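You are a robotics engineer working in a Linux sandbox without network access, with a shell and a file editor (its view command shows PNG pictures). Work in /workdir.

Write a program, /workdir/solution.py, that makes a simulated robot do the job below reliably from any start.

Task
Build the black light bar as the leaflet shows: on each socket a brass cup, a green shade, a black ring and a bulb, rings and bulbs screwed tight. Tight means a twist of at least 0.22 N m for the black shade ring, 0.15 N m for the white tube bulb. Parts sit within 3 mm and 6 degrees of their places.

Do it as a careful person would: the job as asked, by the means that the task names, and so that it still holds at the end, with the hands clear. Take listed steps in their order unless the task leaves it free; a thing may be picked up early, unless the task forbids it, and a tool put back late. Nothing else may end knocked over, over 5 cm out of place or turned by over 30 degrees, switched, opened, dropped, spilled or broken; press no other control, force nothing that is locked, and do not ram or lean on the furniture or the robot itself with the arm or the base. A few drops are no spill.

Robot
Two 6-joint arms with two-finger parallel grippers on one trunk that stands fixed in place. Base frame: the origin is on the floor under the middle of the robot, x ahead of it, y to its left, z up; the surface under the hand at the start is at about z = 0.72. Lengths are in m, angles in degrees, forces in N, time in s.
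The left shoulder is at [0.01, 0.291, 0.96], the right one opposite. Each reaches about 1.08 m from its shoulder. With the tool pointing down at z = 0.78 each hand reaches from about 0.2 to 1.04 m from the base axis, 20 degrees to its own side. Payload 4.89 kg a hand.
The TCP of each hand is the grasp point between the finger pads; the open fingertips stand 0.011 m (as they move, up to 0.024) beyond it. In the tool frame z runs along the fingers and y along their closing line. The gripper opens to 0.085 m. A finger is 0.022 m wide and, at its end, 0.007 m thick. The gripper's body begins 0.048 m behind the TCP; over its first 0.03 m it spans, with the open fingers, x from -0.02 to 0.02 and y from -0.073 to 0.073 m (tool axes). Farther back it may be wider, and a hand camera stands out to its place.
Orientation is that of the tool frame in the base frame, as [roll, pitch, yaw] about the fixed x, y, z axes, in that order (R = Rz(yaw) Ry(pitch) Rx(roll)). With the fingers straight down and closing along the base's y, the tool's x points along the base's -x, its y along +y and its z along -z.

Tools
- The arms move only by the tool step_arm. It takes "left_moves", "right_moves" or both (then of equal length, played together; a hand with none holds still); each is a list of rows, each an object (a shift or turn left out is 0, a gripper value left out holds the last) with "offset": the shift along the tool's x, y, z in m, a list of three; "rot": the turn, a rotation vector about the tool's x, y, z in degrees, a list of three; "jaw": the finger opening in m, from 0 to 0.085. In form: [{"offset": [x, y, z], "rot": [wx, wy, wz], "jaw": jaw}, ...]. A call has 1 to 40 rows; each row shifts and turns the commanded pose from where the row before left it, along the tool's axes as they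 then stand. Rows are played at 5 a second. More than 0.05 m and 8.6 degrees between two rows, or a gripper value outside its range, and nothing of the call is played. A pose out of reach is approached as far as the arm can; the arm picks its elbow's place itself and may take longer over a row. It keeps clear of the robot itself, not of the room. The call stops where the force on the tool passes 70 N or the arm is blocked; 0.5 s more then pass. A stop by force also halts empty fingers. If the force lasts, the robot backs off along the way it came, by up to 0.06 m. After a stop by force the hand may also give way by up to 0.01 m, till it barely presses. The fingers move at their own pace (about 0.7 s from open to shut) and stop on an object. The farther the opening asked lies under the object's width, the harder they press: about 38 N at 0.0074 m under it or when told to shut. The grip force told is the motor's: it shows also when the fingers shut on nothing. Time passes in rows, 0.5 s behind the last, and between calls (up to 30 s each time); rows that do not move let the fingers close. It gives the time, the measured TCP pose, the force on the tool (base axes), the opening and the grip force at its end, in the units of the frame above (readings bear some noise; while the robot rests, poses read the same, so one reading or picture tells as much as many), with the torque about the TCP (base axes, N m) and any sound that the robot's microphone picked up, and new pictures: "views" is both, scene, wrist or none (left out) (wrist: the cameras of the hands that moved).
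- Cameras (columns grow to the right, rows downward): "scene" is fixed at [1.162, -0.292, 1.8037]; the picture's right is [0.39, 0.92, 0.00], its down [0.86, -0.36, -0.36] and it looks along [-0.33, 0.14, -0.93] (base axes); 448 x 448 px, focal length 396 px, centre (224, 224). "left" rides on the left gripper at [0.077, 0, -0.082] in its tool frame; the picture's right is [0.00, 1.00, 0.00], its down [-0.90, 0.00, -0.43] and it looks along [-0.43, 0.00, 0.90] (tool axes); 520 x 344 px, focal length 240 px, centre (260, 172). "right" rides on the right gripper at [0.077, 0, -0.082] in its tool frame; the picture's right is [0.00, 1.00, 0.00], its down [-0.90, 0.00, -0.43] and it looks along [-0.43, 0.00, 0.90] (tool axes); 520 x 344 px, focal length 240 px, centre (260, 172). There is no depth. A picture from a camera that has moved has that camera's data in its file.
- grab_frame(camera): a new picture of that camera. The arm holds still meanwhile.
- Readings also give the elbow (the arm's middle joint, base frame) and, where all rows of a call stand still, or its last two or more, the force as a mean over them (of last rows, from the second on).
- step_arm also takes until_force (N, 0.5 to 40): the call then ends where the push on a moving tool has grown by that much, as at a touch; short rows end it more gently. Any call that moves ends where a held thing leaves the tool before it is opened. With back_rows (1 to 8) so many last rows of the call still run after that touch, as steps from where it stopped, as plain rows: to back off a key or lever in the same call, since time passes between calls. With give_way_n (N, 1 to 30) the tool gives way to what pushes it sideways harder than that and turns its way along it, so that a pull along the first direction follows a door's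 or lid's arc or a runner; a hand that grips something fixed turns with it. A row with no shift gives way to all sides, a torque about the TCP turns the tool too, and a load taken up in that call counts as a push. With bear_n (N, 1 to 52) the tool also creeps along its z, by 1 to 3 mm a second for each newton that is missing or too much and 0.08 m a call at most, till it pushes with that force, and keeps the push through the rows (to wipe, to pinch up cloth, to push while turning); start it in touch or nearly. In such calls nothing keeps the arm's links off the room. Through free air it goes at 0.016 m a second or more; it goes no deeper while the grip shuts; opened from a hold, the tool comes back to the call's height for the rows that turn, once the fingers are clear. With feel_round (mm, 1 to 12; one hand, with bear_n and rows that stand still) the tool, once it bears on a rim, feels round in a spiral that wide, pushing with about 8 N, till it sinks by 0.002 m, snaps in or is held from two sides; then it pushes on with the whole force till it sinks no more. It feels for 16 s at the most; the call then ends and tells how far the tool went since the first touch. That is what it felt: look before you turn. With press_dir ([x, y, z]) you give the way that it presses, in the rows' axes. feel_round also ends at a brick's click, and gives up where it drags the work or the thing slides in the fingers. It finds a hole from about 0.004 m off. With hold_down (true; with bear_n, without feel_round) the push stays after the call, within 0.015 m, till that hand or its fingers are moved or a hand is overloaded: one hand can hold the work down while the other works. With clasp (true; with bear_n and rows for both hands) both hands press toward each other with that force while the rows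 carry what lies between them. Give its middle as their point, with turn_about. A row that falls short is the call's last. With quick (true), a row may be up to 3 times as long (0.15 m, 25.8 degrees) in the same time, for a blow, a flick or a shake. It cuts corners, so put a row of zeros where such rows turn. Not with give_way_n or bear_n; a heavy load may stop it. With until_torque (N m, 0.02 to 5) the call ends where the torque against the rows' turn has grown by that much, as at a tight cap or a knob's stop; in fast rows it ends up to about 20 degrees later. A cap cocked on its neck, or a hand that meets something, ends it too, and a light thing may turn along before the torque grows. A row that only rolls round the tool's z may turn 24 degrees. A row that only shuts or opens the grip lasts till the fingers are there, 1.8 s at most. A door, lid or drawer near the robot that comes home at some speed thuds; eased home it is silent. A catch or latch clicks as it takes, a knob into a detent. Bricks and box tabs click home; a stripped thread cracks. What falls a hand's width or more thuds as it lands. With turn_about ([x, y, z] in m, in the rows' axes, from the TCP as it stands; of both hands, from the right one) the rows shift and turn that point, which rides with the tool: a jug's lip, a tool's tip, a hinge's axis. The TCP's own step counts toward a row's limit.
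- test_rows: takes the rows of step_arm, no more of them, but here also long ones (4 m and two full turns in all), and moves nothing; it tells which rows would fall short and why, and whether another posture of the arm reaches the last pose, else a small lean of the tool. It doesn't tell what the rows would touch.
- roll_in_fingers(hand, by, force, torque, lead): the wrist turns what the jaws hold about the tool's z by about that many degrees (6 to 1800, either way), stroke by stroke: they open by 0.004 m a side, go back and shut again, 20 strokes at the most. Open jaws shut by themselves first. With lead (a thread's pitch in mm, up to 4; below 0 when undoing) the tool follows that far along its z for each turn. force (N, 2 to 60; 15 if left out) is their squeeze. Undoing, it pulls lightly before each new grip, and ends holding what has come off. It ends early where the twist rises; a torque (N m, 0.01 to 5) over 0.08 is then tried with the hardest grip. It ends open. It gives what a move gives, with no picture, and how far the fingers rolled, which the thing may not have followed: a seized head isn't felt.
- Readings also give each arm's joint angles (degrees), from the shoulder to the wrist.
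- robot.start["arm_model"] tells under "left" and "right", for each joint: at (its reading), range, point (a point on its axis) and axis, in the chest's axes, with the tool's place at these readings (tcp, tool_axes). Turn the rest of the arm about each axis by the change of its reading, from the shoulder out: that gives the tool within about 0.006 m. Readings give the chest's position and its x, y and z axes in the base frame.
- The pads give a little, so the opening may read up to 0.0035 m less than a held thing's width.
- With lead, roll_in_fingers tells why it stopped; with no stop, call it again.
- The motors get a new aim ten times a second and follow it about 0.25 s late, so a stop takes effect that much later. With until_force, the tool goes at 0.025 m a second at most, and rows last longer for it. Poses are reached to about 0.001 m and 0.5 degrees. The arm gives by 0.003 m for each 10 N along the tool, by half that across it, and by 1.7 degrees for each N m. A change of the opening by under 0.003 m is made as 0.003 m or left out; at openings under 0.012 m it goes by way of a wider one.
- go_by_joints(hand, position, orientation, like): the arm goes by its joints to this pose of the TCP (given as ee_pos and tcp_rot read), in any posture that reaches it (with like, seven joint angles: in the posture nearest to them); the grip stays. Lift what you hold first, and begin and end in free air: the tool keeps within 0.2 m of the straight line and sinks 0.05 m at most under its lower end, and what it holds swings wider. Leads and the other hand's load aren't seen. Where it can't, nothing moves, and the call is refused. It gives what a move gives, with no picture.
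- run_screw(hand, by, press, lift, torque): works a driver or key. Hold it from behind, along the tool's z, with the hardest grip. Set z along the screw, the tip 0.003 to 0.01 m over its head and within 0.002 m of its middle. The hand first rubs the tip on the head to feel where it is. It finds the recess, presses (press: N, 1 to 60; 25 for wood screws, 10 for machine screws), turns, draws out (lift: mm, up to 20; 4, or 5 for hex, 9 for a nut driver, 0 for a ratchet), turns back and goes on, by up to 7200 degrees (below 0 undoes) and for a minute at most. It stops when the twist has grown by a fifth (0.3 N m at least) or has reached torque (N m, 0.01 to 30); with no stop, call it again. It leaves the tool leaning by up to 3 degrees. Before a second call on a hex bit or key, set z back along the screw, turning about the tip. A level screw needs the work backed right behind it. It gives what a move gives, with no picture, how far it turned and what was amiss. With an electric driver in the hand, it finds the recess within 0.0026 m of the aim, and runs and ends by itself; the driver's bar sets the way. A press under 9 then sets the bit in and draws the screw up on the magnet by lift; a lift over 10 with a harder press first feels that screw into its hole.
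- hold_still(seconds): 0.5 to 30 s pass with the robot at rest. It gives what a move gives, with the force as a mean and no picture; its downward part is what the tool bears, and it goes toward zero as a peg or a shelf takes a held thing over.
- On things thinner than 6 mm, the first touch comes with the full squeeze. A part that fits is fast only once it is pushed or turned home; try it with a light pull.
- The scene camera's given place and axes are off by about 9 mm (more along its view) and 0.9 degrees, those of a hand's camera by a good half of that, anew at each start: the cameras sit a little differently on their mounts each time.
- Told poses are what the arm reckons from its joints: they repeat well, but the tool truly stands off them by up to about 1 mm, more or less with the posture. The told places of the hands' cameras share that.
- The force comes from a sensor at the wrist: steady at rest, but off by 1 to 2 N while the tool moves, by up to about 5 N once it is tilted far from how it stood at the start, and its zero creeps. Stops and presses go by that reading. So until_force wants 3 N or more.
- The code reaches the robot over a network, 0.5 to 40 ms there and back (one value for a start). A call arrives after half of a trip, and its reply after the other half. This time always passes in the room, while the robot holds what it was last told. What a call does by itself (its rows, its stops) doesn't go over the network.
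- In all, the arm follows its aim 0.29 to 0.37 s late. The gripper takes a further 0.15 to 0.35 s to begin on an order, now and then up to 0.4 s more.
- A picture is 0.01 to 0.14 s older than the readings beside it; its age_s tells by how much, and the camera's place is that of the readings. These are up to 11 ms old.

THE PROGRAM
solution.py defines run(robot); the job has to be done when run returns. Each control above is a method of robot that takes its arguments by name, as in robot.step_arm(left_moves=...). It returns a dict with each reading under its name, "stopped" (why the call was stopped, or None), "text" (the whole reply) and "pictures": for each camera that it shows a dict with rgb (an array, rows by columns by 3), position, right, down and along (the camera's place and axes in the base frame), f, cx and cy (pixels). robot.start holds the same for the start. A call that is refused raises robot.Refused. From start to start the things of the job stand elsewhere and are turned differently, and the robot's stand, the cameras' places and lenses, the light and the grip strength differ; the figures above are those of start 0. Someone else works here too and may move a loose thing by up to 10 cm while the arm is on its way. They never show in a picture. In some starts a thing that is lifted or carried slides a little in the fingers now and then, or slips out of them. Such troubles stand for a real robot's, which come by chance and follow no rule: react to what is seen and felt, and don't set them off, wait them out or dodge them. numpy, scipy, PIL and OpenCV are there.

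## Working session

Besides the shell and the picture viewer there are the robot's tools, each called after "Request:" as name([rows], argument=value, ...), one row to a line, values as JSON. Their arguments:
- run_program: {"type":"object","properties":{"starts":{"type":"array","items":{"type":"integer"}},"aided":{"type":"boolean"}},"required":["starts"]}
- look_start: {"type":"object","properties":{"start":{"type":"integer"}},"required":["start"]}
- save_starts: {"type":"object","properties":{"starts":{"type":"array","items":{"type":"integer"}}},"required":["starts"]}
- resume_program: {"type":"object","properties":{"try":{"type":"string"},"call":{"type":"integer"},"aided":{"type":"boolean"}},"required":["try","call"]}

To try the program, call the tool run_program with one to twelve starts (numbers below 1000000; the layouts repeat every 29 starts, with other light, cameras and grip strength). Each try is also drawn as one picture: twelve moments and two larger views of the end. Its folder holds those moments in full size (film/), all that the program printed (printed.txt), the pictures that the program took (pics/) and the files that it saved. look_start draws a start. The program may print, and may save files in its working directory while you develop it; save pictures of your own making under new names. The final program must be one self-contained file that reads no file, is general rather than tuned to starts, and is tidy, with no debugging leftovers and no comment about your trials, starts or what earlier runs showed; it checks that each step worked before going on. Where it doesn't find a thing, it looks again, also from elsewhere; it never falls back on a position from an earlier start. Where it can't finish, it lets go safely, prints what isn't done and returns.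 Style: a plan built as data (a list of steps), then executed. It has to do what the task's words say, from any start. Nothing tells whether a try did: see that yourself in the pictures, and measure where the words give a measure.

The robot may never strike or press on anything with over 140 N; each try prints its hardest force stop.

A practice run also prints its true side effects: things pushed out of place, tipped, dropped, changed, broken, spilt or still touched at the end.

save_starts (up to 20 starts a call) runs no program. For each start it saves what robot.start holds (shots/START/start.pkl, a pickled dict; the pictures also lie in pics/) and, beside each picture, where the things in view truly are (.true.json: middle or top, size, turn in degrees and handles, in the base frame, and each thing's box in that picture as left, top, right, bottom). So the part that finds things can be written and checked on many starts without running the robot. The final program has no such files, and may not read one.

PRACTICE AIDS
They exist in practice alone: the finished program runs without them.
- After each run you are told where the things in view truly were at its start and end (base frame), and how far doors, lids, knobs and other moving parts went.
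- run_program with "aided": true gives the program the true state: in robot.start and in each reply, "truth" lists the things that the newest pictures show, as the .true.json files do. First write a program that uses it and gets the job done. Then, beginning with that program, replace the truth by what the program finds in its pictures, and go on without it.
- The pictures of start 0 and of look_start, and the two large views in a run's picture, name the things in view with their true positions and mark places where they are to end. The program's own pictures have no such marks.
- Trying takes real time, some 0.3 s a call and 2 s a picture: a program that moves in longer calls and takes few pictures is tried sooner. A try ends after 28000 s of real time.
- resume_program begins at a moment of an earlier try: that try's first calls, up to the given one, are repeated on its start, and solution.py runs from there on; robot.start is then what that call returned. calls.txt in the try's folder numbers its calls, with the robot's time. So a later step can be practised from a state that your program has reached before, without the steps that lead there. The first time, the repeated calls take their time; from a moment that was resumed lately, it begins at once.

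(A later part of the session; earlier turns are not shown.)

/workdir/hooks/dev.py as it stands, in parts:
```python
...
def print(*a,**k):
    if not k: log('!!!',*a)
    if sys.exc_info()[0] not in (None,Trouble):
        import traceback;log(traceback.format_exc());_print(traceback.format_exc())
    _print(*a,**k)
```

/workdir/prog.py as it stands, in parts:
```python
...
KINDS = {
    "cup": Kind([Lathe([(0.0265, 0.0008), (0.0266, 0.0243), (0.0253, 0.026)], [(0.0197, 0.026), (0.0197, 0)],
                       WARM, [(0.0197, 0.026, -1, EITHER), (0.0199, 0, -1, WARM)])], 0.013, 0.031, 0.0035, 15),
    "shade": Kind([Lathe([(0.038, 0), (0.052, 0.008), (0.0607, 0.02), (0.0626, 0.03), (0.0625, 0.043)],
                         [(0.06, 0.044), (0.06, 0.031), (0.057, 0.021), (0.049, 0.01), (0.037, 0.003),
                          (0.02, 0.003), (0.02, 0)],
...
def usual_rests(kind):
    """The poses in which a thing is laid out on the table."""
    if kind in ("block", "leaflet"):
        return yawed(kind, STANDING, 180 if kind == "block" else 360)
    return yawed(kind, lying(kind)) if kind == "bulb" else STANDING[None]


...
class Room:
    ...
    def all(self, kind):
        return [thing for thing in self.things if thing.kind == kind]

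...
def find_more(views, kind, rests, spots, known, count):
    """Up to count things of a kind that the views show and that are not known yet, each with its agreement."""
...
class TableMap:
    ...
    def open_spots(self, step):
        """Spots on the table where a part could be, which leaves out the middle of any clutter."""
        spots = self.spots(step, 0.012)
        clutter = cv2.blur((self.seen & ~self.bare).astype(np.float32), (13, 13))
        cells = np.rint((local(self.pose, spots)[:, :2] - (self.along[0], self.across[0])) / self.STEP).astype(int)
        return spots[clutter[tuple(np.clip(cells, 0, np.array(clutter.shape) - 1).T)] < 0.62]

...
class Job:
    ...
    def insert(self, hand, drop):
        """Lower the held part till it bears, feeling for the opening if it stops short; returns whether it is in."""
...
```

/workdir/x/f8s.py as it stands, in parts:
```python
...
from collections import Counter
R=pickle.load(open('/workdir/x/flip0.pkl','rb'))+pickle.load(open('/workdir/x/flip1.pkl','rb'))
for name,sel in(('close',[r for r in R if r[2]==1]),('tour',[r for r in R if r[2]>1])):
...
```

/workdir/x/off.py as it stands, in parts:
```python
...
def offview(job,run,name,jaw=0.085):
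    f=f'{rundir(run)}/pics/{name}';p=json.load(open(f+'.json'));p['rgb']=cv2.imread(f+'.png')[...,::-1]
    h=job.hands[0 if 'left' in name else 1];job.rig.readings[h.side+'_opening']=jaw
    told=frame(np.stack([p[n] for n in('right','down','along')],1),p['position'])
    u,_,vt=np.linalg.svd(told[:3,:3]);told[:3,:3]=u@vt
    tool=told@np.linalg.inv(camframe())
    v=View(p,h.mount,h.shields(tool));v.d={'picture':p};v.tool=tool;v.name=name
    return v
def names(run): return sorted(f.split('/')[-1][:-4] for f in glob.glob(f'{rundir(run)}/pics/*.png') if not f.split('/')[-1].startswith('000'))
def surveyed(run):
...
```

Request:
run_program(starts=[1089,1090,1091,1092,1093,1094,1095,1096,1097,1098,1099,1100])

```text
start 1089: the program ran to its end; ended at 1576 s after 332 calls; force stops 0; side effects: none; picture: runs/053_start1089/film.png
truly, at the start (base frame, m): brass socket cup middle [0.772, -0.418, 0.733], turned 93.0 degrees; green enamel shade middle [0.64, -0.263, 0.742], turned 90.0 degrees; brass socket cup middle [0.555, -0.497, 0.733], turned -41.0 degrees; green enamel shade middle [0.661, -0.117, 0.742], turned 93.0 degrees; brass socket cup middle [0.87, -0.544, 0.733], turned -9.0 degrees; green enamel shade middle [0.631, 0.074, 0.742], turned 93.0 degrees; black shade ring middle [0.861, -0.382, 0.728], turned -33.0 degrees; white tube bulb middle [0.544, 0.231, 0.742], turned -57.0 degrees; black shade ring middle [0.763, -0.528, 0.728], turned 125.0 degrees; white tube bulb middle [0.91, -0.063, 0.742], turned 89.0 degrees; black shade ring middle [0.578, -0.393, 0.728], turned 178.0 degrees; white tube bulb middle [0.716, 0.305, 0.742], turned 95.0 degrees; bulb block middle [0.73, 0.19, 0.732], turned 90.0 degrees;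 leaflet middle [0.432, -0.127, 0.853], turned 85.0 degrees; black light bar middle [0.8, -0.11, 0.757], turned 90.0 degrees; walnut cup peg middle [0.664, 0.46, 0.759], turned 90.0 degrees
truly, at the end (base frame, m): green enamel shade middle [0.797, 0.04, 0.793], turned 112.0 degrees; brass socket cup middle [0.797, -0.109, 0.758], turned 43.0 degrees; green enamel shade middle [0.796, -0.109, 0.793], turned 96.0 degrees; brass socket cup middle [0.797, 0.04, 0.758], turned 98.0 degrees; green enamel shade middle [0.797, -0.259, 0.793], turned 69.0 degrees; black shade ring middle [0.797, -0.259, 0.782], turned -126.0 degrees; white tube bulb middle [0.797, -0.259, 0.823], turned 110.0 degrees; black shade ring middle [0.797, 0.041, 0.782], turned -148.0 degrees; white tube bulb middle [0.797, -0.109, 0.824], turned 105.0 degrees; black shade ring middle [0.797, -0.109, 0.782], turned 151.0 degrees; white tube bulb middle [0.797, 0.041, 0.824], turned 112.0 degrees; walnut cup peg middle [0.616, 0.46, 0.759], turned 90.0 degrees; walnut cup peg middle [0.616, 0.515, 0.759], turned 90.0 degrees; walnut cup peg middle [0.664, 0.46, 0.759], turned 90.0 degrees; leaflet middle [0.432, -0.127, 0.853], turned 85.0 degrees; peg block middle [0.64, 0.515, 0.728], turned 90.0 degrees
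The light bar is built.

start 1090: the program ran to its end; ended at 1597 s after 340 calls; force stops 0; side effects: none; picture: runs/053_start1090/film.png
truly, at the start (base frame, m): brass socket cup middle [0.976, -0.204, 0.733], turned -120.0 degrees; green enamel shade middle [0.696, -0.261, 0.742], turned 88.0 degrees; brass socket cup middle [0.961, -0.359, 0.733], turned 93.0 degrees; green enamel shade middle [0.695, -0.097, 0.742], turned 92.0 degrees; brass socket cup middle [0.868, -0.435, 0.733], turned -159.0 degrees; green enamel shade middle [0.696, 0.059, 0.742], turned 92.0 degrees; black shade ring middle [0.574, -0.323, 0.728], turned 117.0 degrees; white tube bulb middle [0.864, 0.296, 0.742], turned 53.0 degrees; black shade ring middle [0.696, -0.401, 0.728], turned 63.0 degrees; white tube bulb middle [0.814, 0.178, 0.775], turned 94.0 degrees; black shade ring middle [0.7, -0.509, 0.728], turned -110.0 degrees; white tube bulb middle [0.705, 0.314, 0.742], turned 67.0 degrees; leaflet middle [0.492, -0.055, 0.853], turned 86.0 degrees; black light bar middle [0.85, -0.11, 0.757], turned 90.0 degrees; bulb block middle [0.814, 0.178, 0.732], turned 94.0 degrees
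truly, at the end (base frame, m): green enamel shade middle [0.849, -0.11, 0.793], turned 97.0 degrees; brass socket cup middle [0.846, -0.26, 0.758], turned 102.0 degrees; green enamel shade middle [0.849, 0.041, 0.793], turned 93.0 degrees; green enamel shade middle [0.847, -0.26, 0.793], turned 64.0 degrees; black shade ring middle [0.846, -0.26, 0.782], turned 110.0 degrees; white tube bulb middle [0.846, -0.26, 0.824], turned 104.0 degrees; black shade ring middle [0.848, -0.11, 0.782], turned 71.0 degrees; white tube bulb middle [0.848, -0.11, 0.824], turned 78.0 degrees; black shade ring middle [0.849, 0.04, 0.782], turned -25.0 degrees; white tube bulb middle [0.849, 0.04, 0.824], turned 140.0 degrees; walnut cup peg middle [0.666, 0.46, 0.759], turned 90.0 degrees
Trouble with 'put on the second shade': the hand met something on the way down to the shade.
The light bar is built.

start 1091: the program ran to its end; ended at 1714 s after 379 calls; force stops 0; side effects: none; picture: runs/053_start1091/film.png
truly, at the start (base frame, m): brass socket cup middle [0.714, -0.428, 0.733], turned 98.0 degrees; green enamel shade middle [0.716, -0.313, 0.742], turned 92.0 degrees; brass socket cup middle [0.911, -0.594, 0.733], turned -157.0 degrees; green enamel shade middle [0.695, -0.165, 0.742], turned 89.0 degrees; brass socket cup middle [0.794, -0.438, 0.733], turned -97.0 degrees; green enamel shade middle [0.706, -0.015, 0.742], turned 176.0 degrees; black shade ring middle [0.537, -0.511, 0.728], turned 7.0 degrees; white tube bulb middle [0.543, 0.132, 0.742], turned -12.0 degrees; black shade ring middle [0.809, -0.537, 0.728], turned -105.0 degrees; white tube bulb middle [0.596, 0.136, 0.742], turned 175.0 degrees; black shade ring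 middle [0.971, -0.354, 0.728], turned 60.0 degrees; white tube bulb middle [0.828, 0.289, 0.742], turned 105.0 degrees; bulb block middle [0.78, 0.14, 0.732], turned 90.0 degrees; leaflet middle [0.488, -0.242, 0.853], turned 97.0 degrees; black light bar middle [0.85, -0.16, 0.757], turned 90.0 degrees; walnut cup peg middle [0.666, 0.41, 0.759], turned 90.0 degrees
truly, at the end (base frame, m): brass socket cup middle [0.846, -0.309, 0.758], turned 106.0 degrees; green enamel shade middle [0.845, -0.309, 0.793], turned 86.0 degrees; brass socket cup middle [0.846, -0.01, 0.758], turned -62.0 degrees; green enamel shade middle [0.847, -0.009, 0.793], turned 127.0 degrees; brass socket cup middle [0.846, -0.16, 0.758], turned -78.0 degrees; green enamel shade middle [0.846, -0.16, 0.793], turned 163.0 degrees; black shade ring middle [0.847, -0.01, 0.782], turned -55.0 degrees; white tube bulb middle [0.845, -0.31, 0.824], turned 114.0 degrees; black shade ring middle [0.845, -0.31, 0.782], turned -38.0 degrees; white tube bulb middle [0.846, -0.16, 0.823], turned 127.0 degrees; black shade ring middle [0.846, -0.16, 0.782], turned -144.0 degrees; white tube bulb middle [0.847, -0.01, 0.824], turned 128.0 degrees; leaflet middle [0.488, -0.242, 0.853], turned 97.0 degrees; walnut cup peg middle [0.666, 0.41, 0.759], turned 90.0 degrees
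Trouble with 'put on the second cup': the hand met something on the way down to the cup.
The light bar is built.

start 1092: the program ran to its end; ended at 1572 s after 325 calls; force stops 0; side effects: none; picture: runs/053_start1092/film.png
truly, at the start (base frame, m): brass socket cup middle [0.683, 0.441, 0.733], turned -144.0 degrees; green enamel shade middle [0.655, 0.271, 0.742], turned -95.0 degrees; brass socket cup middle [0.563, 0.419, 0.733], turned 75.0 degrees; green enamel shade middle [0.661, 0.104, 0.742], turned -89.0 degrees; brass socket cup middle [0.385, 0.194, 0.733], turned 35.0 degrees; green enamel shade middle [0.646, -0.069, 0.742], turned -89.0 degrees; black shade ring middle [0.511, 0.518, 0.728], turned 63.0 degrees; white tube bulb middle [0.785, -0.242, 0.742], turned -111.0 degrees; black shade ring middle [0.385, 0.322, 0.728], turned 41.0 degrees; white tube bulb middle [0.605, -0.317, 0.742], turned 26.0 degrees; black shade ring middle [0.844, 0.505, 0.728], turned -53.0 degrees; white tube bulb middle [0.44, -0.29, 0.742], turned -148.0 degrees; bulb block middle [0.57, -0.19, 0.732], turned -90.0 degrees; black light bar middle [0.5, 0.11, 0.757], turned -90.0 degrees; leaflet middle [0.847, 0.141, 0.853], turned -91.0 degrees; walnut cup peg middle [0.636, -0.46, 0.759], turned -90.0 degrees
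truly, at the end (base frame, m): brass socket cup middle [0.498, -0.039, 0.758], turned 104.0 degrees; green enamel shade middle [0.498, -0.039, 0.793], turned -122.0 degrees; green enamel shade middle [0.498, 0.111, 0.793], turned -82.0 degrees; green enamel shade middle [0.499, 0.261, 0.793], turned -67.0 degrees; black shade ring middle [0.499, -0.039, 0.782], turned -63.0 degrees; white tube bulb middle [0.5, 0.261, 0.824], turned -25.0 degrees; black shade ring middle [0.5, 0.261, 0.782], turned -10.0 degrees; white tube bulb middle [0.499, 0.111, 0.824], turned -33.0 degrees; black shade ring middle [0.499, 0.111, 0.782], turned -179.0 degrees; white tube bulb middle [0.499, -0.039, 0.824], turned -12.0 degrees; short notched divider middle [0.485, -0.435, 0.748], turned -90.0 degrees; short notched divider middle [0.485, -0.475, 0.748], turned -90.0 degrees; long plain divider middle [0.485, -0.515, 0.748], turned -90.0 degrees; long notched divider middle [0.485, -0.555, 0.748], turned -90.0 degrees; divider rack middle [0.485, -0.515, 0.73], turned -90.0 degrees; long plain divider middle [0.485, -0.595, 0.748], turned -90.0 degrees
The light bar is built.

start 1093: the program ran to its end; ended at 1494 s after 309 calls; force stops 0; side effects: none; picture: runs/053_start1093/film.png
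truly, at the start (base frame, m): brass socket cup middle [0.708, -0.373, 0.733], turned -63.0 degrees; green enamel shade middle [0.765, -0.252, 0.742], turned 90.0 degrees; brass socket cup middle [0.85, -0.396, 0.733], turned -5.0 degrees; green enamel shade middle [0.757, -0.11, 0.742], turned 90.0 degrees; brass socket cup middle [1.008, -0.381, 0.733], turned 92.0 degrees; green enamel shade middle [0.738, 0.057, 0.742], turned 75.0 degrees; black shade ring middle [0.672, -0.487, 0.728], turned -156.0 degrees; white tube bulb middle [1.001, 0.175, 0.742], turned -130.0 degrees; black shade ring middle [0.819, -0.477, 0.728], turned -110.0 degrees; white tube bulb middle [0.793, 0.281, 0.742], turned -82.0 degrees; black shade ring middle [0.977, -0.504, 0.728], turned -4.0 degrees; white tube bulb middle [0.945, 0.271, 0.742], turned -63.0 degrees; leaflet middle [0.54, -0.163, 0.853], turned 93.0 degrees; bulb block middle [0.83, 0.19, 0.732], turned 90.0 degrees
truly, at the end (base frame, m): brass socket cup middle [0.895, -0.26, 0.758], turned -98.0 degrees; green enamel shade middle [0.899, -0.111, 0.793], turned 74.0 degrees; green enamel shade middle [0.902, 0.039, 0.793], turned 124.0 degrees; green enamel shade middle [0.895, -0.26, 0.793], turned 50.0 degrees; black shade ring middle [0.899, -0.11, 0.782], turned -55.0 degrees; white tube bulb middle [0.896, -0.26, 0.824], turned 136.0 degrees; black shade ring middle [0.896, -0.26, 0.782], turned -34.0 degrees; white tube bulb middle [0.899, -0.11, 0.824], turned 103.0 degrees; black shade ring middle [0.902, 0.04, 0.782], turned 71.0 degrees; white tube bulb middle [0.902, 0.04, 0.824], turned 133.0 degrees; leaflet middle [0.54, -0.163, 0.853], turned 93.0 degrees
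The light bar is built.

start 1094: the program ran to its end; ended at 1636 s after 347 calls; force stops 0; side effects: none; picture: runs/053_start1094/film.png
truly, at the start (base frame, m): brass socket cup middle [0.644, -0.379, 0.733], turned -35.0 degrees; green enamel shade middle [0.659, -0.257, 0.742], turned 94.0 degrees; brass socket cup middle [0.465, -0.443, 0.733], turned -30.0 degrees; green enamel shade middle [0.627, -0.081, 0.742], turned 91.0 degrees; brass socket cup middle [0.86, -0.39, 0.733], turned 63.0 degrees; green enamel shade middle [0.645, 0.074, 0.742], turned 177.0 degrees; black shade ring middle [0.768, -0.381, 0.728], turned -66.0 degrees; white tube bulb middle [0.897, 0.181, 0.742], turned -167.0 degrees; black shade ring middle [0.602, -0.51, 0.728], turned 5.0 degrees; white tube bulb middle [0.698, 0.253, 0.742], turned -119.0 degrees; black shade ring middle [0.888, -0.49, 0.728], turned -82.0 degrees; white tube bulb middle [0.909, 0.046, 0.742], turned -90.0 degrees; bulb block middle [0.73, 0.19, 0.732], turned 90.0 degrees; leaflet middle [0.43, -0.106, 0.853], turned 88.0 degrees; black light bar middle [0.8, -0.11, 0.757], turned 90.0 degrees; walnut cup peg middle [0.664, 0.46, 0.759], turned 90.0 degrees
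truly, at the end (base frame, m): brass socket cup middle [0.797, 0.039, 0.758], turned 33.0 degrees; green enamel shade middle [0.797, -0.261, 0.793], turned 100.0 degrees; green enamel shade middle [0.796, 0.039, 0.793], turned 107.0 degrees; brass socket cup middle [0.797, -0.112, 0.758], turned 89.0 degrees; green enamel shade middle [0.797, -0.112, 0.793], turned 164.0 degrees; black shade ring middle [0.797, 0.039, 0.782], turned -119.0 degrees; white tube bulb middle [0.798, -0.261, 0.824], turned 111.0 degrees; black shade ring middle [0.797, -0.111, 0.782], turned 69.0 degrees; white tube bulb middle [0.797, -0.111, 0.824], turned 97.0 degrees; black shade ring middle [0.798, -0.261, 0.782], turned -12.0 degrees; white tube bulb middle [0.797, 0.039, 0.824], turned 170.0 degrees; walnut cup peg middle [0.616, 0.46, 0.759], turned 90.0 degrees; walnut cup peg middle [0.616, 0.515, 0.759], turned 90.0 degrees; walnut cup peg middle [0.616, 0.57, 0.759], turned 90.0 degrees; walnut cup peg middle [0.664, 0.46, 0.759], turned 90.0 degrees; walnut cup peg middle [0.664, 0.515, 0.759], turned 90.0 degrees
Trouble with 'put on the first cup': the fingers found 40 mm where the cup should be.
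The light bar is built.

start 1095: the program ran to its end; ended at 1572 s after 331 calls; force stops 0; side effects: none; picture: runs/053_start1095/film.png
truly, at the start (base frame, m): brass socket cup middle [0.633, -0.495, 0.733], turned -80.0 degrees; green enamel shade middle [0.745, -0.364, 0.742], turned 103.0 degrees; brass socket cup middle [1.007, -0.388, 0.733], turned -93.0 degrees; green enamel shade middle [0.708, -0.202, 0.742], turned 91.0 degrees; brass socket cup middle [0.979, -0.494, 0.733], turned -27.0 degrees; green enamel shade middle [0.707, -0.023, 0.742], turned -90.0 degrees; black shade ring middle [0.751, -0.537, 0.728], turned 0.0 degrees; white tube bulb middle [0.877, 0.215, 0.742], turned 120.0 degrees; black shade ring middle [0.864, -0.486, 0.728], turned -4.0 degrees; white tube bulb middle [0.687, 0.188, 0.742], turned -113.0 degrees; black shade ring middle [1.005, -0.656, 0.728], turned -117.0 degrees; white tube bulb middle [0.999, -0.197, 0.742], turned 28.0 degrees; leaflet middle [0.524, -0.215, 0.853], turned 91.0 degrees; bulb block middle [0.83, 0.09, 0.732], turned 90.0 degrees; walnut cup peg middle [0.716, 0.36, 0.759], turned 90.0 degrees; walnut cup peg middle [0.764, 0.36, 0.759], turned 90.0 degrees
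truly, at the end (base frame, m): brass socket cup middle [0.898, -0.36, 0.758], turned -78.0 degrees; green enamel shade middle [0.896, -0.06, 0.793], turned 97.0 degrees; green enamel shade middle [0.897, -0.36, 0.793], turned 76.0 degrees; green enamel shade middle [0.896, -0.21, 0.793], turned -105.0 degrees; black shade ring middle [0.896, -0.21, 0.782], turned 8.0 degrees; white tube bulb middle [0.897, -0.36, 0.824], turned 142.0 degrees; black shade ring middle [0.897, -0.36, 0.782], turned -73.0 degrees; white tube bulb middle [0.896, -0.21, 0.824], turned 110.0 degrees; black shade ring middle [0.896, -0.06, 0.782], turned -77.0 degrees; white tube bulb middle [0.896, -0.06, 0.824], turned 108.0 degrees; leaflet middle [0.524, -0.215, 0.853], turned 91.0 degrees
The light bar is built.

start 1096: the program ran to its end; ended at 1562 s after 322 calls; force stops 0; side effects: none; picture: runs/053_start1096/film.png
truly, at the start (base frame, m): brass socket cup middle [0.663, -0.411, 0.733], turned 74.0 degrees; green enamel shade middle [0.657, -0.265, 0.742], turned 90.0 degrees; brass socket cup middle [0.594, -0.528, 0.733], turned -104.0 degrees; green enamel shade middle [0.652, -0.106, 0.742], turned 90.0 degrees; brass socket cup middle [0.8, -0.417, 0.733], turned -148.0 degrees; green enamel shade middle [0.657, 0.045, 0.742], turned 90.0 degrees; black shade ring middle [0.896, -0.397, 0.728], turned 122.0 degrees; white tube bulb middle [0.889, 0.27, 0.742], turned 180.0 degrees; black shade ring middle [0.912, -0.187, 0.728], turned -117.0 degrees; white tube bulb middle [0.796, 0.311, 0.742], turned 51.0 degrees; black shade ring middle [0.888, -0.558, 0.728], turned -6.0 degrees; white tube bulb middle [0.59, 0.195, 0.775],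 turned 78.0 degrees; bulb block middle [0.673, 0.178, 0.732], turned 78.0 degrees; leaflet middle [0.43, -0.207, 0.853], turned 91.0 degrees; black light bar middle [0.8, -0.11, 0.757], turned 90.0 degrees; walnut cup peg middle [0.616, 0.46, 0.759], turned 90.0 degrees
truly, at the end (base frame, m): green enamel shade middle [0.796, -0.259, 0.793], turned 90.0 degrees; brass socket cup middle [0.799, 0.04, 0.758], turned 10.0 degrees; green enamel shade middle [0.798, -0.111, 0.793], turned 74.0 degrees; brass socket cup middle [0.798, -0.111, 0.758], turned -127.0 degrees; green enamel shade middle [0.798, 0.039, 0.793], turned 98.0 degrees; black shade ring middle [0.799, 0.04, 0.782], turned 96.0 degrees; white tube bulb middle [0.796, -0.26, 0.824], turned 122.0 degrees; black shade ring middle [0.798, -0.11, 0.782], turned 69.0 degrees; white tube bulb middle [0.798, -0.11, 0.824], turned 115.0 degrees; black shade ring middle [0.796, -0.26, 0.782], turned -140.0 degrees; white tube bulb middle [0.799, 0.04, 0.824], turned 83.0 degrees; leaflet middle [0.43, -0.207, 0.853], turned 91.0 degrees; walnut cup peg middle [0.616, 0.46, 0.759], turned 90.0 degrees; walnut cup peg middle [0.616, 0.515, 0.759], turned 90.0 degrees; walnut cup peg middle [0.664, 0.46, 0.759], turned 90.0 degrees; walnut cup peg middle [0.664, 0.515, 0.759], turned 90.0 degrees
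The light bar is built.

start 1097: the program ran to its end; ended at 1637 s after 350 calls; force stops 0; side effects: none; picture: runs/053_start1097/film.png
truly, at the start (base frame, m): brass socket cup middle [0.83, -0.371, 0.733], turned 171.0 degrees; green enamel shade middle [0.646, -0.279, 0.742], turned -15.0 degrees; brass socket cup middle [0.712, -0.546, 0.733], turned 142.0 degrees; green enamel shade middle [0.658, -0.105, 0.742], turned 95.0 degrees; brass socket cup middle [0.913, -0.182, 0.733], turned -11.0 degrees; green enamel shade middle [0.654, 0.045, 0.742], turned 90.0 degrees; black shade ring middle [0.627, -0.422, 0.728], turned -89.0 degrees; white tube bulb middle [0.876, 0.23, 0.742], turned 168.0 degrees; black shade ring middle [0.908, -0.521, 0.728], turned -176.0 degrees; white tube bulb middle [0.777, 0.324, 0.742], turned 87.0 degrees; black shade ring middle [0.915, -0.44, 0.728], turned -12.0 degrees; white tube bulb middle [0.507, 0.183, 0.742], turned 149.0 degrees; bulb block middle [0.73, 0.19, 0.732], turned 90.0 degrees; leaflet middle [0.435, -0.222, 0.853], turned 89.0 degrees; black light bar middle [0.8, -0.11, 0.757], turned 90.0 degrees; walnut cup peg middle [0.664, 0.46, 0.759], turned 90.0 degrees
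truly, at the end (base frame, m): brass socket cup middle [0.799, 0.039, 0.758], turned 139.0 degrees; green enamel shade middle [0.798, -0.11, 0.793], turned -8.0 degrees; brass socket cup middle [0.796, -0.261, 0.758], turned -130.0 degrees; green enamel shade middle [0.796, -0.261, 0.793], turned 83.0 degrees; green enamel shade middle [0.798, 0.04, 0.793], turned 89.0 degrees; black shade ring middle [0.797, -0.26, 0.782], turned -99.0 degrees; white tube bulb middle [0.797, -0.26, 0.823], turned 122.0 degrees; black shade ring middle [0.798, -0.11, 0.782], turned -101.0 degrees; white tube bulb middle [0.798, -0.11, 0.824], turned 120.0 degrees; black shade ring middle [0.799, 0.04, 0.782], turned 65.0 degrees; white tube bulb middle [0.799, 0.04, 0.824], turned 141.0 degrees; leaflet middle [0.435, -0.222, 0.853], turned 89.0 degrees; walnut cup peg middle [0.616, 0.46, 0.759], turned 90.0 degrees; walnut cup peg middle [0.616, 0.515, 0.759], turned 90.0 degrees; walnut cup peg middle [0.616, 0.57, 0.759], turned 90.0 degrees; walnut cup peg middle [0.664, 0.46, 0.759], turned 90.0 degrees
Trouble with 'put on the second cup': the fingers found 41 mm where the cup should be.
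The light bar is built.

start 1098: the program ran to its end; ended at 1534 s after 322 calls; force stops 0; side effects: none; picture: runs/053_start1098/film.png
truly, at the start (base frame, m): brass socket cup middle [0.644, -0.479, 0.733], turned 55.0 degrees; green enamel shade middle [0.68, -0.318, 0.742], turned 84.0 degrees; brass socket cup middle [0.727, -0.436, 0.733], turned -177.0 degrees; green enamel shade middle [0.692, -0.159, 0.742], turned 77.0 degrees; brass socket cup middle [0.954, -0.31, 0.733], turned -154.0 degrees; green enamel shade middle [0.692, 0.015, 0.742], turned 179.0 degrees; black shade ring middle [0.841, -0.563, 0.728], turned 81.0 degrees; white tube bulb middle [0.946, 0.189, 0.742], turned -2.0 degrees; black shade ring middle [0.949, -0.408, 0.728], turned 6.0 degrees; white tube bulb middle [0.96, -0.009, 0.742], turned -105.0 degrees; black shade ring middle [0.838, -0.427, 0.728], turned -150.0 degrees; white tube bulb middle [0.819, 0.268, 0.742], turned 97.0 degrees; leaflet middle [0.482, -0.206, 0.853], turned 88.0 degrees; bulb block middle [0.78, 0.14, 0.732], turned 90.0 degrees
truly, at the end (base frame, m): green enamel shade middle [0.846, -0.16, 0.793], turned 94.0 degrees; brass socket cup middle [0.848, -0.309, 0.758], turned -164.0 degrees; green enamel shade middle [0.846, -0.01, 0.793], turned 114.0 degrees; green enamel shade middle [0.847, -0.31, 0.793], turned 154.0 degrees; black shade ring middle [0.846, -0.01, 0.782], turned 162.0 degrees; white tube bulb middle [0.848, -0.31, 0.824], turned 148.0 degrees; black shade ring middle [0.847, -0.16, 0.782], turned -65.0 degrees; white tube bulb middle [0.847, -0.16, 0.824], turned 140.0 degrees; black shade ring middle [0.848, -0.31, 0.782], turned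 140.0 degrees; white tube bulb middle [0.846, -0.01, 0.824], turned 141.0 degrees; leaflet middle [0.482, -0.206, 0.853], turned 88.0 degrees; walnut cup peg middle [0.666, 0.465, 0.759], turned 90.0 degrees; walnut cup peg middle [0.666, 0.41, 0.759], turned 90.0 degrees; walnut cup peg middle [0.666, 0.52, 0.759], turned 90.0 degrees; leaflet middle [0.491, 0.78, 0.853], turned 90.0 degrees
The light bar is built.

start 1099: the program ran to its end; ended at 1467 s after 319 calls; force stops 0; side effects: none; picture: runs/053_start1099/film.png
truly, at the start (base frame, m): brass socket cup middle [0.628, -0.656, 0.733], turned 119.0 degrees; green enamel shade middle [0.69, -0.37, 0.742], turned 178.0 degrees; brass socket cup middle [0.885, -0.489, 0.733], turned -10.0 degrees; green enamel shade middle [0.697, -0.219, 0.742], turned 82.0 degrees; brass socket cup middle [0.791, -0.519, 0.733], turned 105.0 degrees; green enamel shade middle [0.708, -0.047, 0.742], turned 79.0 degrees; black shade ring middle [0.588, -0.515, 0.728], turned -172.0 degrees; white tube bulb middle [0.781, 0.194, 0.742], turned -89.0 degrees; black shade ring middle [0.825, -0.617, 0.728], turned 1.0 degrees; white tube bulb middle [0.551, 0.089, 0.742], turned 28.0 degrees; black shade ring middle [0.965, -0.62, 0.728], turned -70.0 degrees; white tube bulb middle [0.939, 0.193, 0.742], turned 155.0 degrees; leaflet middle [0.494, -0.204, 0.853], turned 89.0 degrees; bulb block middle [0.78, 0.09, 0.732], turned 90.0 degrees
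truly, at the end (base frame, m): brass socket cup middle [0.847, -0.36, 0.758], turned -171.0 degrees; green enamel shade middle [0.848, -0.21, 0.793], turned -160.0 degrees; brass socket cup middle [0.849, -0.059, 0.758], turned 26.0 degrees; green enamel shade middle [0.846, -0.359, 0.793], turned 86.0 degrees; brass socket cup middle [0.847, -0.211, 0.758], turned 130.0 degrees; green enamel shade middle [0.85, -0.06, 0.793], turned 72.0 degrees; black shade ring middle [0.848, -0.21, 0.782], turned -156.0 degrees; white tube bulb middle [0.847, -0.36, 0.824], turned 127.0 degrees; black shade ring middle [0.847, -0.36, 0.782], turned 47.0 degrees; white tube bulb middle [0.848, -0.21, 0.824], turned 140.0 degrees; black shade ring middle [0.849, -0.06, 0.782], turned 4.0 degrees; white tube bulb middle [0.849, -0.06, 0.824], turned 145.0 degrees; leaflet middle [0.494, -0.204, 0.853], turned 89.0 degrees
The light bar is built.

start 1100: the program ran to its end; ended at 1944 s after 417 calls; force stops 0; side effects: none; picture: runs/053_start1100/film.png
truly, at the start (base frame, m): brass socket cup middle [0.666, 0.442, 0.733], turned 143.0 degrees; green enamel shade middle [0.666, 0.264, 0.742], turned -179.0 degrees; brass socket cup middle [0.384, 0.346, 0.733], turned 177.0 degrees; green enamel shade middle [0.673, 0.109, 0.742], turned -83.0 degrees; brass socket cup middle [0.38, 0.195, 0.733], turned -148.0 degrees; green enamel shade middle [0.685, -0.058, 0.742], turned -92.0 degrees; black shade ring middle [0.598, 0.53, 0.728], turned -7.0 degrees; white tube bulb middle [0.629, -0.264, 0.742], turned 120.0 degrees; black shade ring middle [0.454, 0.515, 0.728], turned 168.0 degrees; white tube bulb middle [0.542, -0.309, 0.742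], turned -11.0 degrees; black shade ring middle [0.438, 0.436, 0.728], turned 87.0 degrees; white tube bulb middle [0.411, -0.163, 0.742], turned 122.0 degrees; bulb block middle [0.585, -0.172, 0.732], turned -91.0 degrees; black light bar middle [0.5, 0.11, 0.757], turned -90.0 degrees; leaflet middle [0.872, 0.099, 0.853], turned -87.0 degrees
truly, at the end (base frame, m): brass socket cup middle [0.497, -0.038, 0.758], turned 67.0 degrees; green enamel shade middle [0.497, -0.038, 0.793], turned 148.0 degrees; green enamel shade middle [0.498, 0.261, 0.793], turned -68.0 degrees; green enamel shade middle [0.497, 0.111, 0.793], turned -76.0 degrees; black shade ring middle [0.497, -0.039, 0.782], turned -129.0 degrees; white tube bulb middle [0.499, 0.261, 0.824], turned -122.0 degrees; black shade ring middle [0.498, 0.111, 0.782], turned 40.0 degrees; white tube bulb middle [0.498, 0.111, 0.824], turned -26.0 degrees; black shade ring middle [0.499, 0.261, 0.782], turned 51.0 degrees; white tube bulb middle [0.497, -0.039, 0.824], turned -17.0 degrees; short notched divider middle [0.485, -0.435, 0.748], turned -90.0 degrees; short notched divider middle [0.485, -0.475, 0.748], turned -90.0 degrees; long plain divider middle [0.485, -0.515, 0.748], turned -90.0 degrees; long notched divider middle [0.485, -0.555, 0.748], turned -90.0 degrees; divider rack middle [0.485, -0.515, 0.73], turned -90.0 degrees; long plain divider middle [0.485, -0.595, 0.748], turned -90.0 degrees
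The light bar is built.
```

View /workdir/runs/053_start1090/film.png

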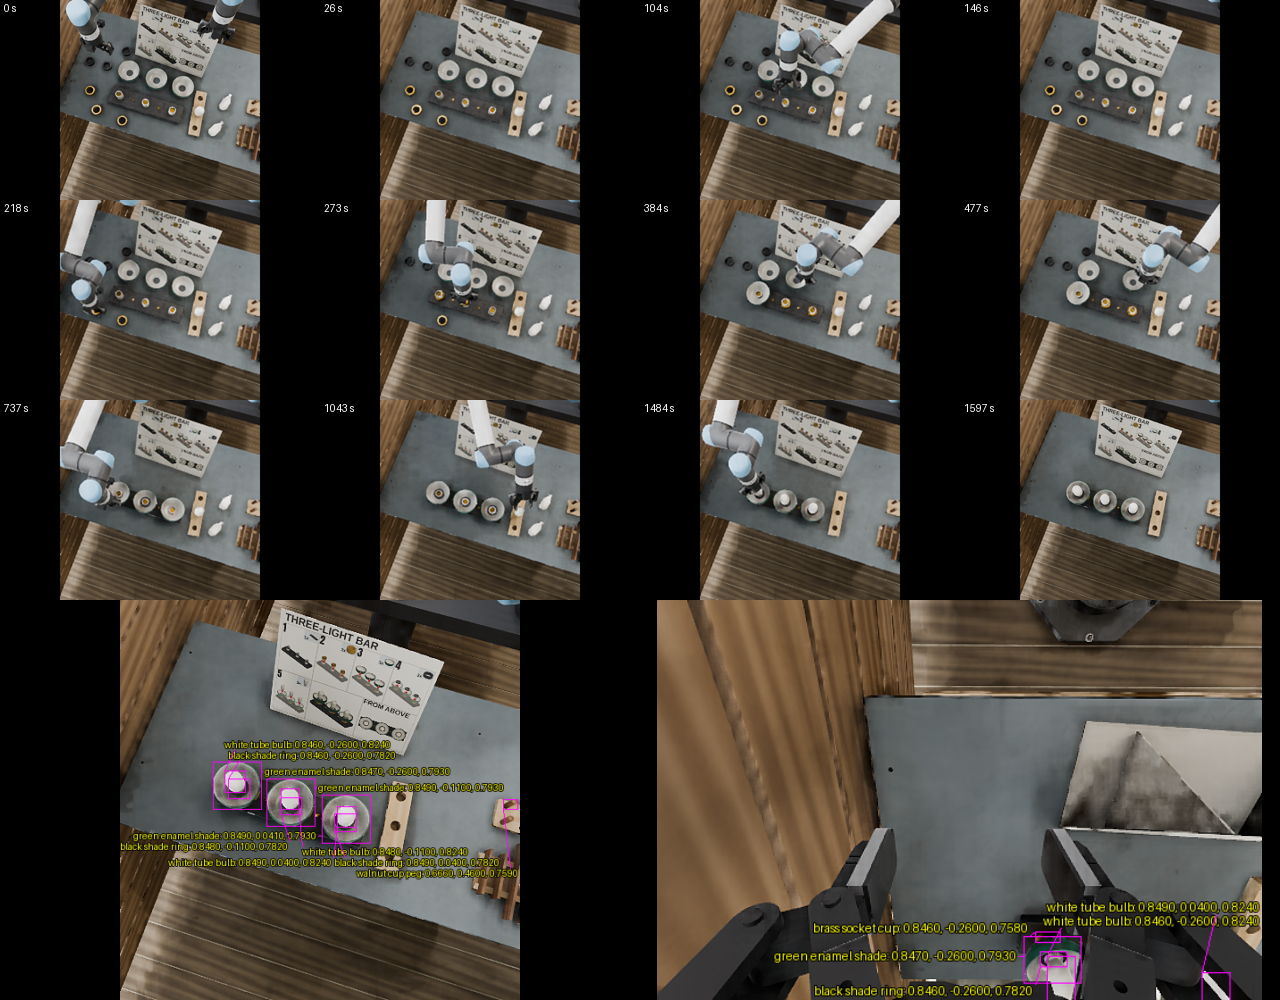

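```bash
cd /workdir && ls runs/053_start1090 runs/053_start1090/pics | head -100; cat x/off.py | head -60; grep -n -i -E "stop|touch" runs/053_start1090/calls.txt | cut -c1-260 | head -20; head -5 runs/053_start1090/calls.txt | cut -c1-300
```

```text
runs/053_start1090:
calls.txt
film
film.png
pics
printed.txt
solution.py

runs/053_start1090/pics:
000_left.json
000_left.png
000_right.json
000_right.png
000_scene.json
000_scene.png
008_left.json
008_left.png
011_left.json
011_left.png
013_left.json
013_left.png
016_left.json
016_left.png
020_right.json
020_right.png
023_right.json
023_right.png
025_right.json
025_right.png
028_right.json
028_right.png
034_left.json
034_left.png
037_left.json
037_left.png
039_left.json
039_left.png
042_left.json
042_left.png
045_left.json
045_left.png
047_left.json
047_left.png
050_left.json
050_left.png
056_right.json
056_right.png
058_right.json
058_right.png
061_right.json
061_right.png
063_right.json
063_right.png
066_right.json
066_right.png
068_right.json
068_right.png
070_right.json
070_right.png
075_right.json
075_right.png
082_right.json
082_right.png
090_right.json
090_right.png
093_right.json
093_right.png
100_right.json
100_right.png
107_right.json
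107_right.png
111_right.json
111_right.png
118_right.json
118_right.png
125_right.json
125_right.png
128_right.json
128_right.png
135_right.json
135_right.png
142_right.json
142_right.png
147_left.json
147_left.png
156_left.json
156_left.png
158_left.json
158_left.png
160_left.json
160_left.png
162_left.json
162_left.png
166_right.json
166_right.png
168_right.json
168_right.png
170_right.json
170_right.png
172_right.json
# offline views from a run's pics (final file has no pickles)
import sys,json,glob;sys.path.insert(0,'/workdir')
from vw import *
_d=pickle.load(open('/workdir/shots/0/start.pkl','rb'))
class FakeRobot:
    start=_d
    class Refused(Exception): pass
CAM=None
def camframe():
    p=_d['pictures']['left'];told=frame(np.stack([p[n] for n in('right','down','along')],1),p['position'])
    tool=frame(Rotation.from_euler('xyz',_d['left_tcp_rot'],degrees=True).as_matrix(),_d['left_ee_pos'])
    return np.linalg.inv(tool)@told
def offview(job,run,name,jaw=0.085):
    f=f'{rundir(run)}/pics/{name}';p=json.load(open(f+'.json'));p['rgb']=cv2.imread(f+'.png')[...,::-1]
    h=job.hands[0 if 'left' in name else 1];job.rig.readings[h.side+'_opening']=jaw
    told=frame(np.stack([p[n] for n in('right','down','along')],1),p['position'])
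    u,_,vt=np.linalg.svd(told[:3,:3]);told[:3,:3]=u@vt
    tool=told@np.linalg.inv(camframe())
    v=View(p,h.mount,h.shields(tool));v.d={'picture':p};v.tool=tool;v.name=name
    return v
def names(run): return sorted(f.split('/')[-1][:-4] for f in glob.glob(f'{rundir(run)}/pics/*.png') if not f.split('/')[-1].startswith('000'))
def surveyed(run):
    job=Job(FakeRobot());N=names(run);e=job.eyes
    e.views=[offview(job,run,n) for n in N[:8]];e.survey()
    seen=[]
    for side in('left','right'):
        ns=[n for n in N[8:22] if side in n][:6]
        seen+=bar_sightings([offview(job,run,n) for n in ns],job.room.bar.middle,0.23)
    e.align(seen);job.room.doubt=0
    return job
if __name__=='__main__':
    job=surveyed('49_1066');e=job.eyes
    for t in job.room.things:
        print(t.kind,t.middle,t.axis,accord(witnesses(e.views,t,job.room.without(t)),t,job.room.without(t)))
    pickle.dump(([h.mount.pose for h in job.hands],[(t.kind,t.pose) for t in job.room.things]),open('x/s1066.pkl','wb'))
1 1.7 s step_arm
2 6.0 s step_arm
3 9.4 s step_arm
4 13.5 s step_arm
5 16.8 s step_arm
```

```bash
cd /workdir && for r in 1090 1091 1094 1097; do echo $r; ls runs/053_start$r/pics | grep png | tr '\n' ' ' | cut -c1-900; echo; done
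```

```text
1090
000_left.png 000_right.png 000_scene.png 008_left.png 011_left.png 013_left.png 016_left.png 020_right.png 023_right.png 025_right.png 028_right.png 034_left.png 037_left.png 039_left.png 042_left.png 045_left.png 047_left.png 050_left.png 056_right.png 058_right.png 061_right.png 063_right.png 066_right.png 068_right.png 070_right.png 075_right.png 082_right.png 090_right.png 093_right.png 100_right.png 107_right.png 111_right.png 118_right.png 125_right.png 128_right.png 135_right.png 142_right.png 147_left.png 156_left.png 158_left.png 160_left.png 162_left.png 166_right.png 168_right.png 170_right.png 172_right.png 177_left.png 184_left.png 191_left.png 195_right.png 204_right.png 211_right.png 214_right.png 217_right.png 225_right.png 231_right.png 241_right.png 248_right.png 255_right.png 266_right.png 274_right.png 281_right.png 296_right.png 304_right.png 310_right.png 325_left.p

1091
000_left.png 000_right.png 000_scene.png 008_left.png 011_left.png 013_left.png 016_left.png 020_right.png 023_right.png 025_right.png 028_right.png 034_left.png 037_left.png 039_left.png 042_left.png 044_left.png 047_left.png 050_left.png 056_right.png 058_right.png 061_right.png 063_right.png 066_right.png 068_right.png 071_right.png 075_right.png 082_right.png 089_right.png 093_right.png 102_left.png 104_left.png 106_left.png 108_left.png 112_right.png 114_right.png 116_right.png 119_right.png 124_right.png 131_right.png 141_right.png 144_right.png 151_right.png 159_right.png 162_right.png 169_right.png 176_right.png 179_right.png 186_right.png 192_right.png 194_right.png 199_left.png 206_left.png 212_left.png 217_right.png 223_right.png 230_right.png 241_right.png 250_right.png 256_right.png 268_right.png 277_right.png 286_right.png 299_left.png 307_left.png 315_left.png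 323_left.png

1094
000_left.png 000_right.png 000_scene.png 008_left.png 011_left.png 013_left.png 016_left.png 020_right.png 023_right.png 025_right.png 028_right.png 034_left.png 037_left.png 039_left.png 042_left.png 045_left.png 047_left.png 050_left.png 054_right.png 057_right.png 059_right.png 062_right.png 064_right.png 066_right.png 069_right.png 073_right.png 085_left.png 088_left.png 090_left.png 092_left.png 096_right.png 098_right.png 100_right.png 103_right.png 108_right.png 115_right.png 122_right.png 125_right.png 132_right.png 139_right.png 142_right.png 149_right.png 156_right.png 159_right.png 166_right.png 172_right.png 177_left.png 185_left.png 191_left.png 196_right.png 202_right.png 209_right.png 213_right.png 221_right.png 227_right.png 245_right.png 252_right.png 258_right.png 269_right.png 276_right.png 283_right.png 294_left.png 302_left.png 308_left.png 322_left.png 331_left.png 

1097
000_left.png 000_right.png 000_scene.png 008_left.png 011_left.png 013_left.png 016_left.png 020_right.png 023_right.png 025_right.png 028_right.png 034_left.png 037_left.png 039_left.png 042_left.png 045_left.png 047_left.png 050_left.png 054_right.png 057_right.png 059_right.png 062_right.png 064_right.png 066_right.png 069_right.png 074_right.png 082_right.png 089_right.png 092_right.png 103_left.png 105_left.png 108_left.png 110_left.png 114_right.png 116_right.png 118_right.png 120_right.png 127_right.png 133_right.png 140_right.png 145_right.png 152_right.png 162_right.png 165_right.png 172_right.png 178_right.png 181_right.png 185_left.png 192_left.png 198_left.png 203_right.png 211_right.png 218_right.png 220_right.png 223_right.png 230_right.png 236_right.png 248_right.png 255_right.png 261_right.png 278_right.png 284_right.png 294_right.png 305_left.png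 312_left.png 319_left.pn
```

```bash
cd /workdir && cat > x/pair.py <<'E'
import cv2,numpy as np,sys
rows=[]
for r,ns in (('1090',('147_left','177_left')),('1091',('093_right','124_right')),('1094',('073_right','108_right')),('1097',('092_right','127_right'))):
    ims=[]
    for n in ns:
        im=cv2.imread(f'runs/053_start{r}/pics/{n}.png');cv2.putText(im,r+' '+n,(5,18),0,0.6,(0,255,255),2);ims.append(im)
    rows.append(np.hstack(ims))
cv2.imwrite('v/pair53.png',np.vstack(rows))
E
python3 x/pair.py
```

```text
(no output)
```

View /workdir/v/pair53.png

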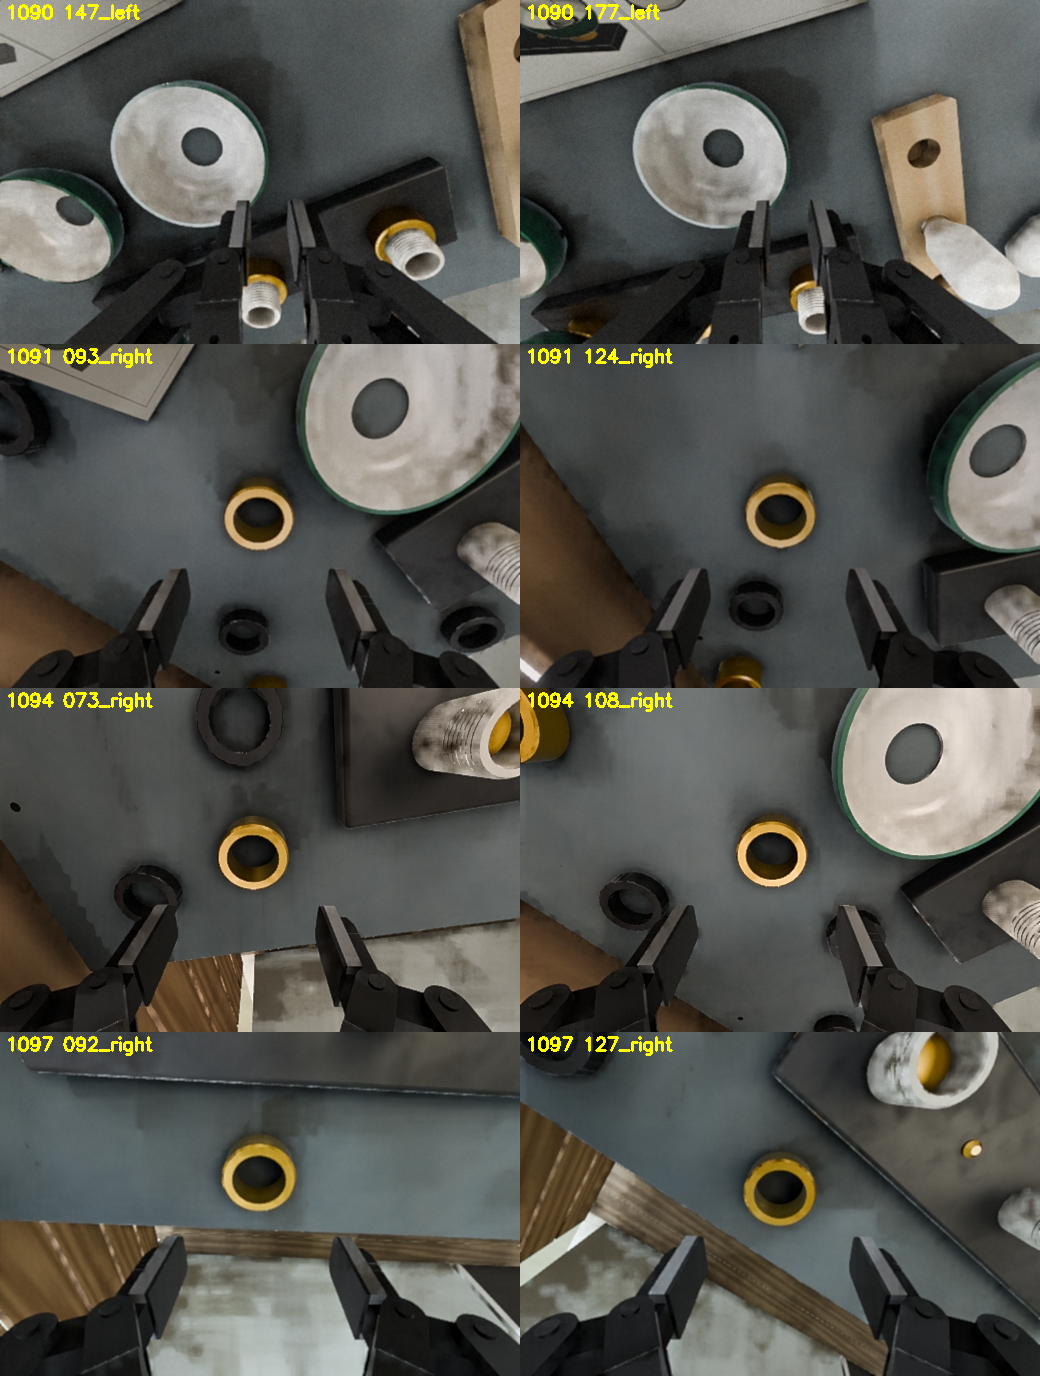

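```bash
cd /workdir && cat > x/moved53.py <<'E'
import sys;sys.path.insert(0,'/workdir/x')
from off import *
for run,kind,first in (('53_1090','shade',156),('53_1091','cup',102),('53_1094','cup',85),('53_1097','cup',103)):
    job=surveyed(run);N=names(run)
    before=[t.middle for t in job.room.all(kind)]
    i=[int(n[:3]) for n in N].index(first)
    views=[offview(job,run,n) for n in N[i:i+8]]
    known=[t for t in job.room.things if t.kind in('bar','leaflet','block')]
    found=find_more(views,kind,usual_rests(kind),job.eyes.table.open_spots(KINDS[kind].grid),known,3)
    print(run,kind,'at first',np.round(before,3)[:,:2].tolist(),'after trouble',[(round(a,2),np.round(t.middle,3)[:2].tolist()) for a,t in found])
E
OMP_NUM_THREADS=1 python3 x/moved53.py
```

```text
53_1090 shade at first [[0.695, -0.098], [0.696, -0.262], [0.696, 0.057]] after trouble [(np.float64(0.61), [0.676, -0.003]), (np.float64(0.6), [0.696, -0.262]), (np.float64(0.27), [0.575, -0.322])]
53_1091 cup at first [[0.716, -0.428], [0.912, -0.593], [0.796, -0.438]] after trouble [(np.float64(0.72), [0.912, -0.593]), (np.float64(0.71), [0.714, -0.482]), (np.float64(0.3), [0.539, -0.509])]
53_1094 cup at first [[0.646, -0.379], [0.466, -0.444], [0.862, -0.39]] after trouble [(np.float64(0.8), [0.466, -0.443]), (np.float64(0.77), [0.939, -0.412]), (np.float64(0.76), [0.646, -0.379])]
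53_1097 cup at first [[0.912, -0.183], [0.71, -0.547], [0.83, -0.372]] after trouble [(np.float64(0.7), [0.711, -0.548]), (np.float64(0.69), [0.908, -0.265]), (np.float64(0.25), [0.872, 0.457])]
```

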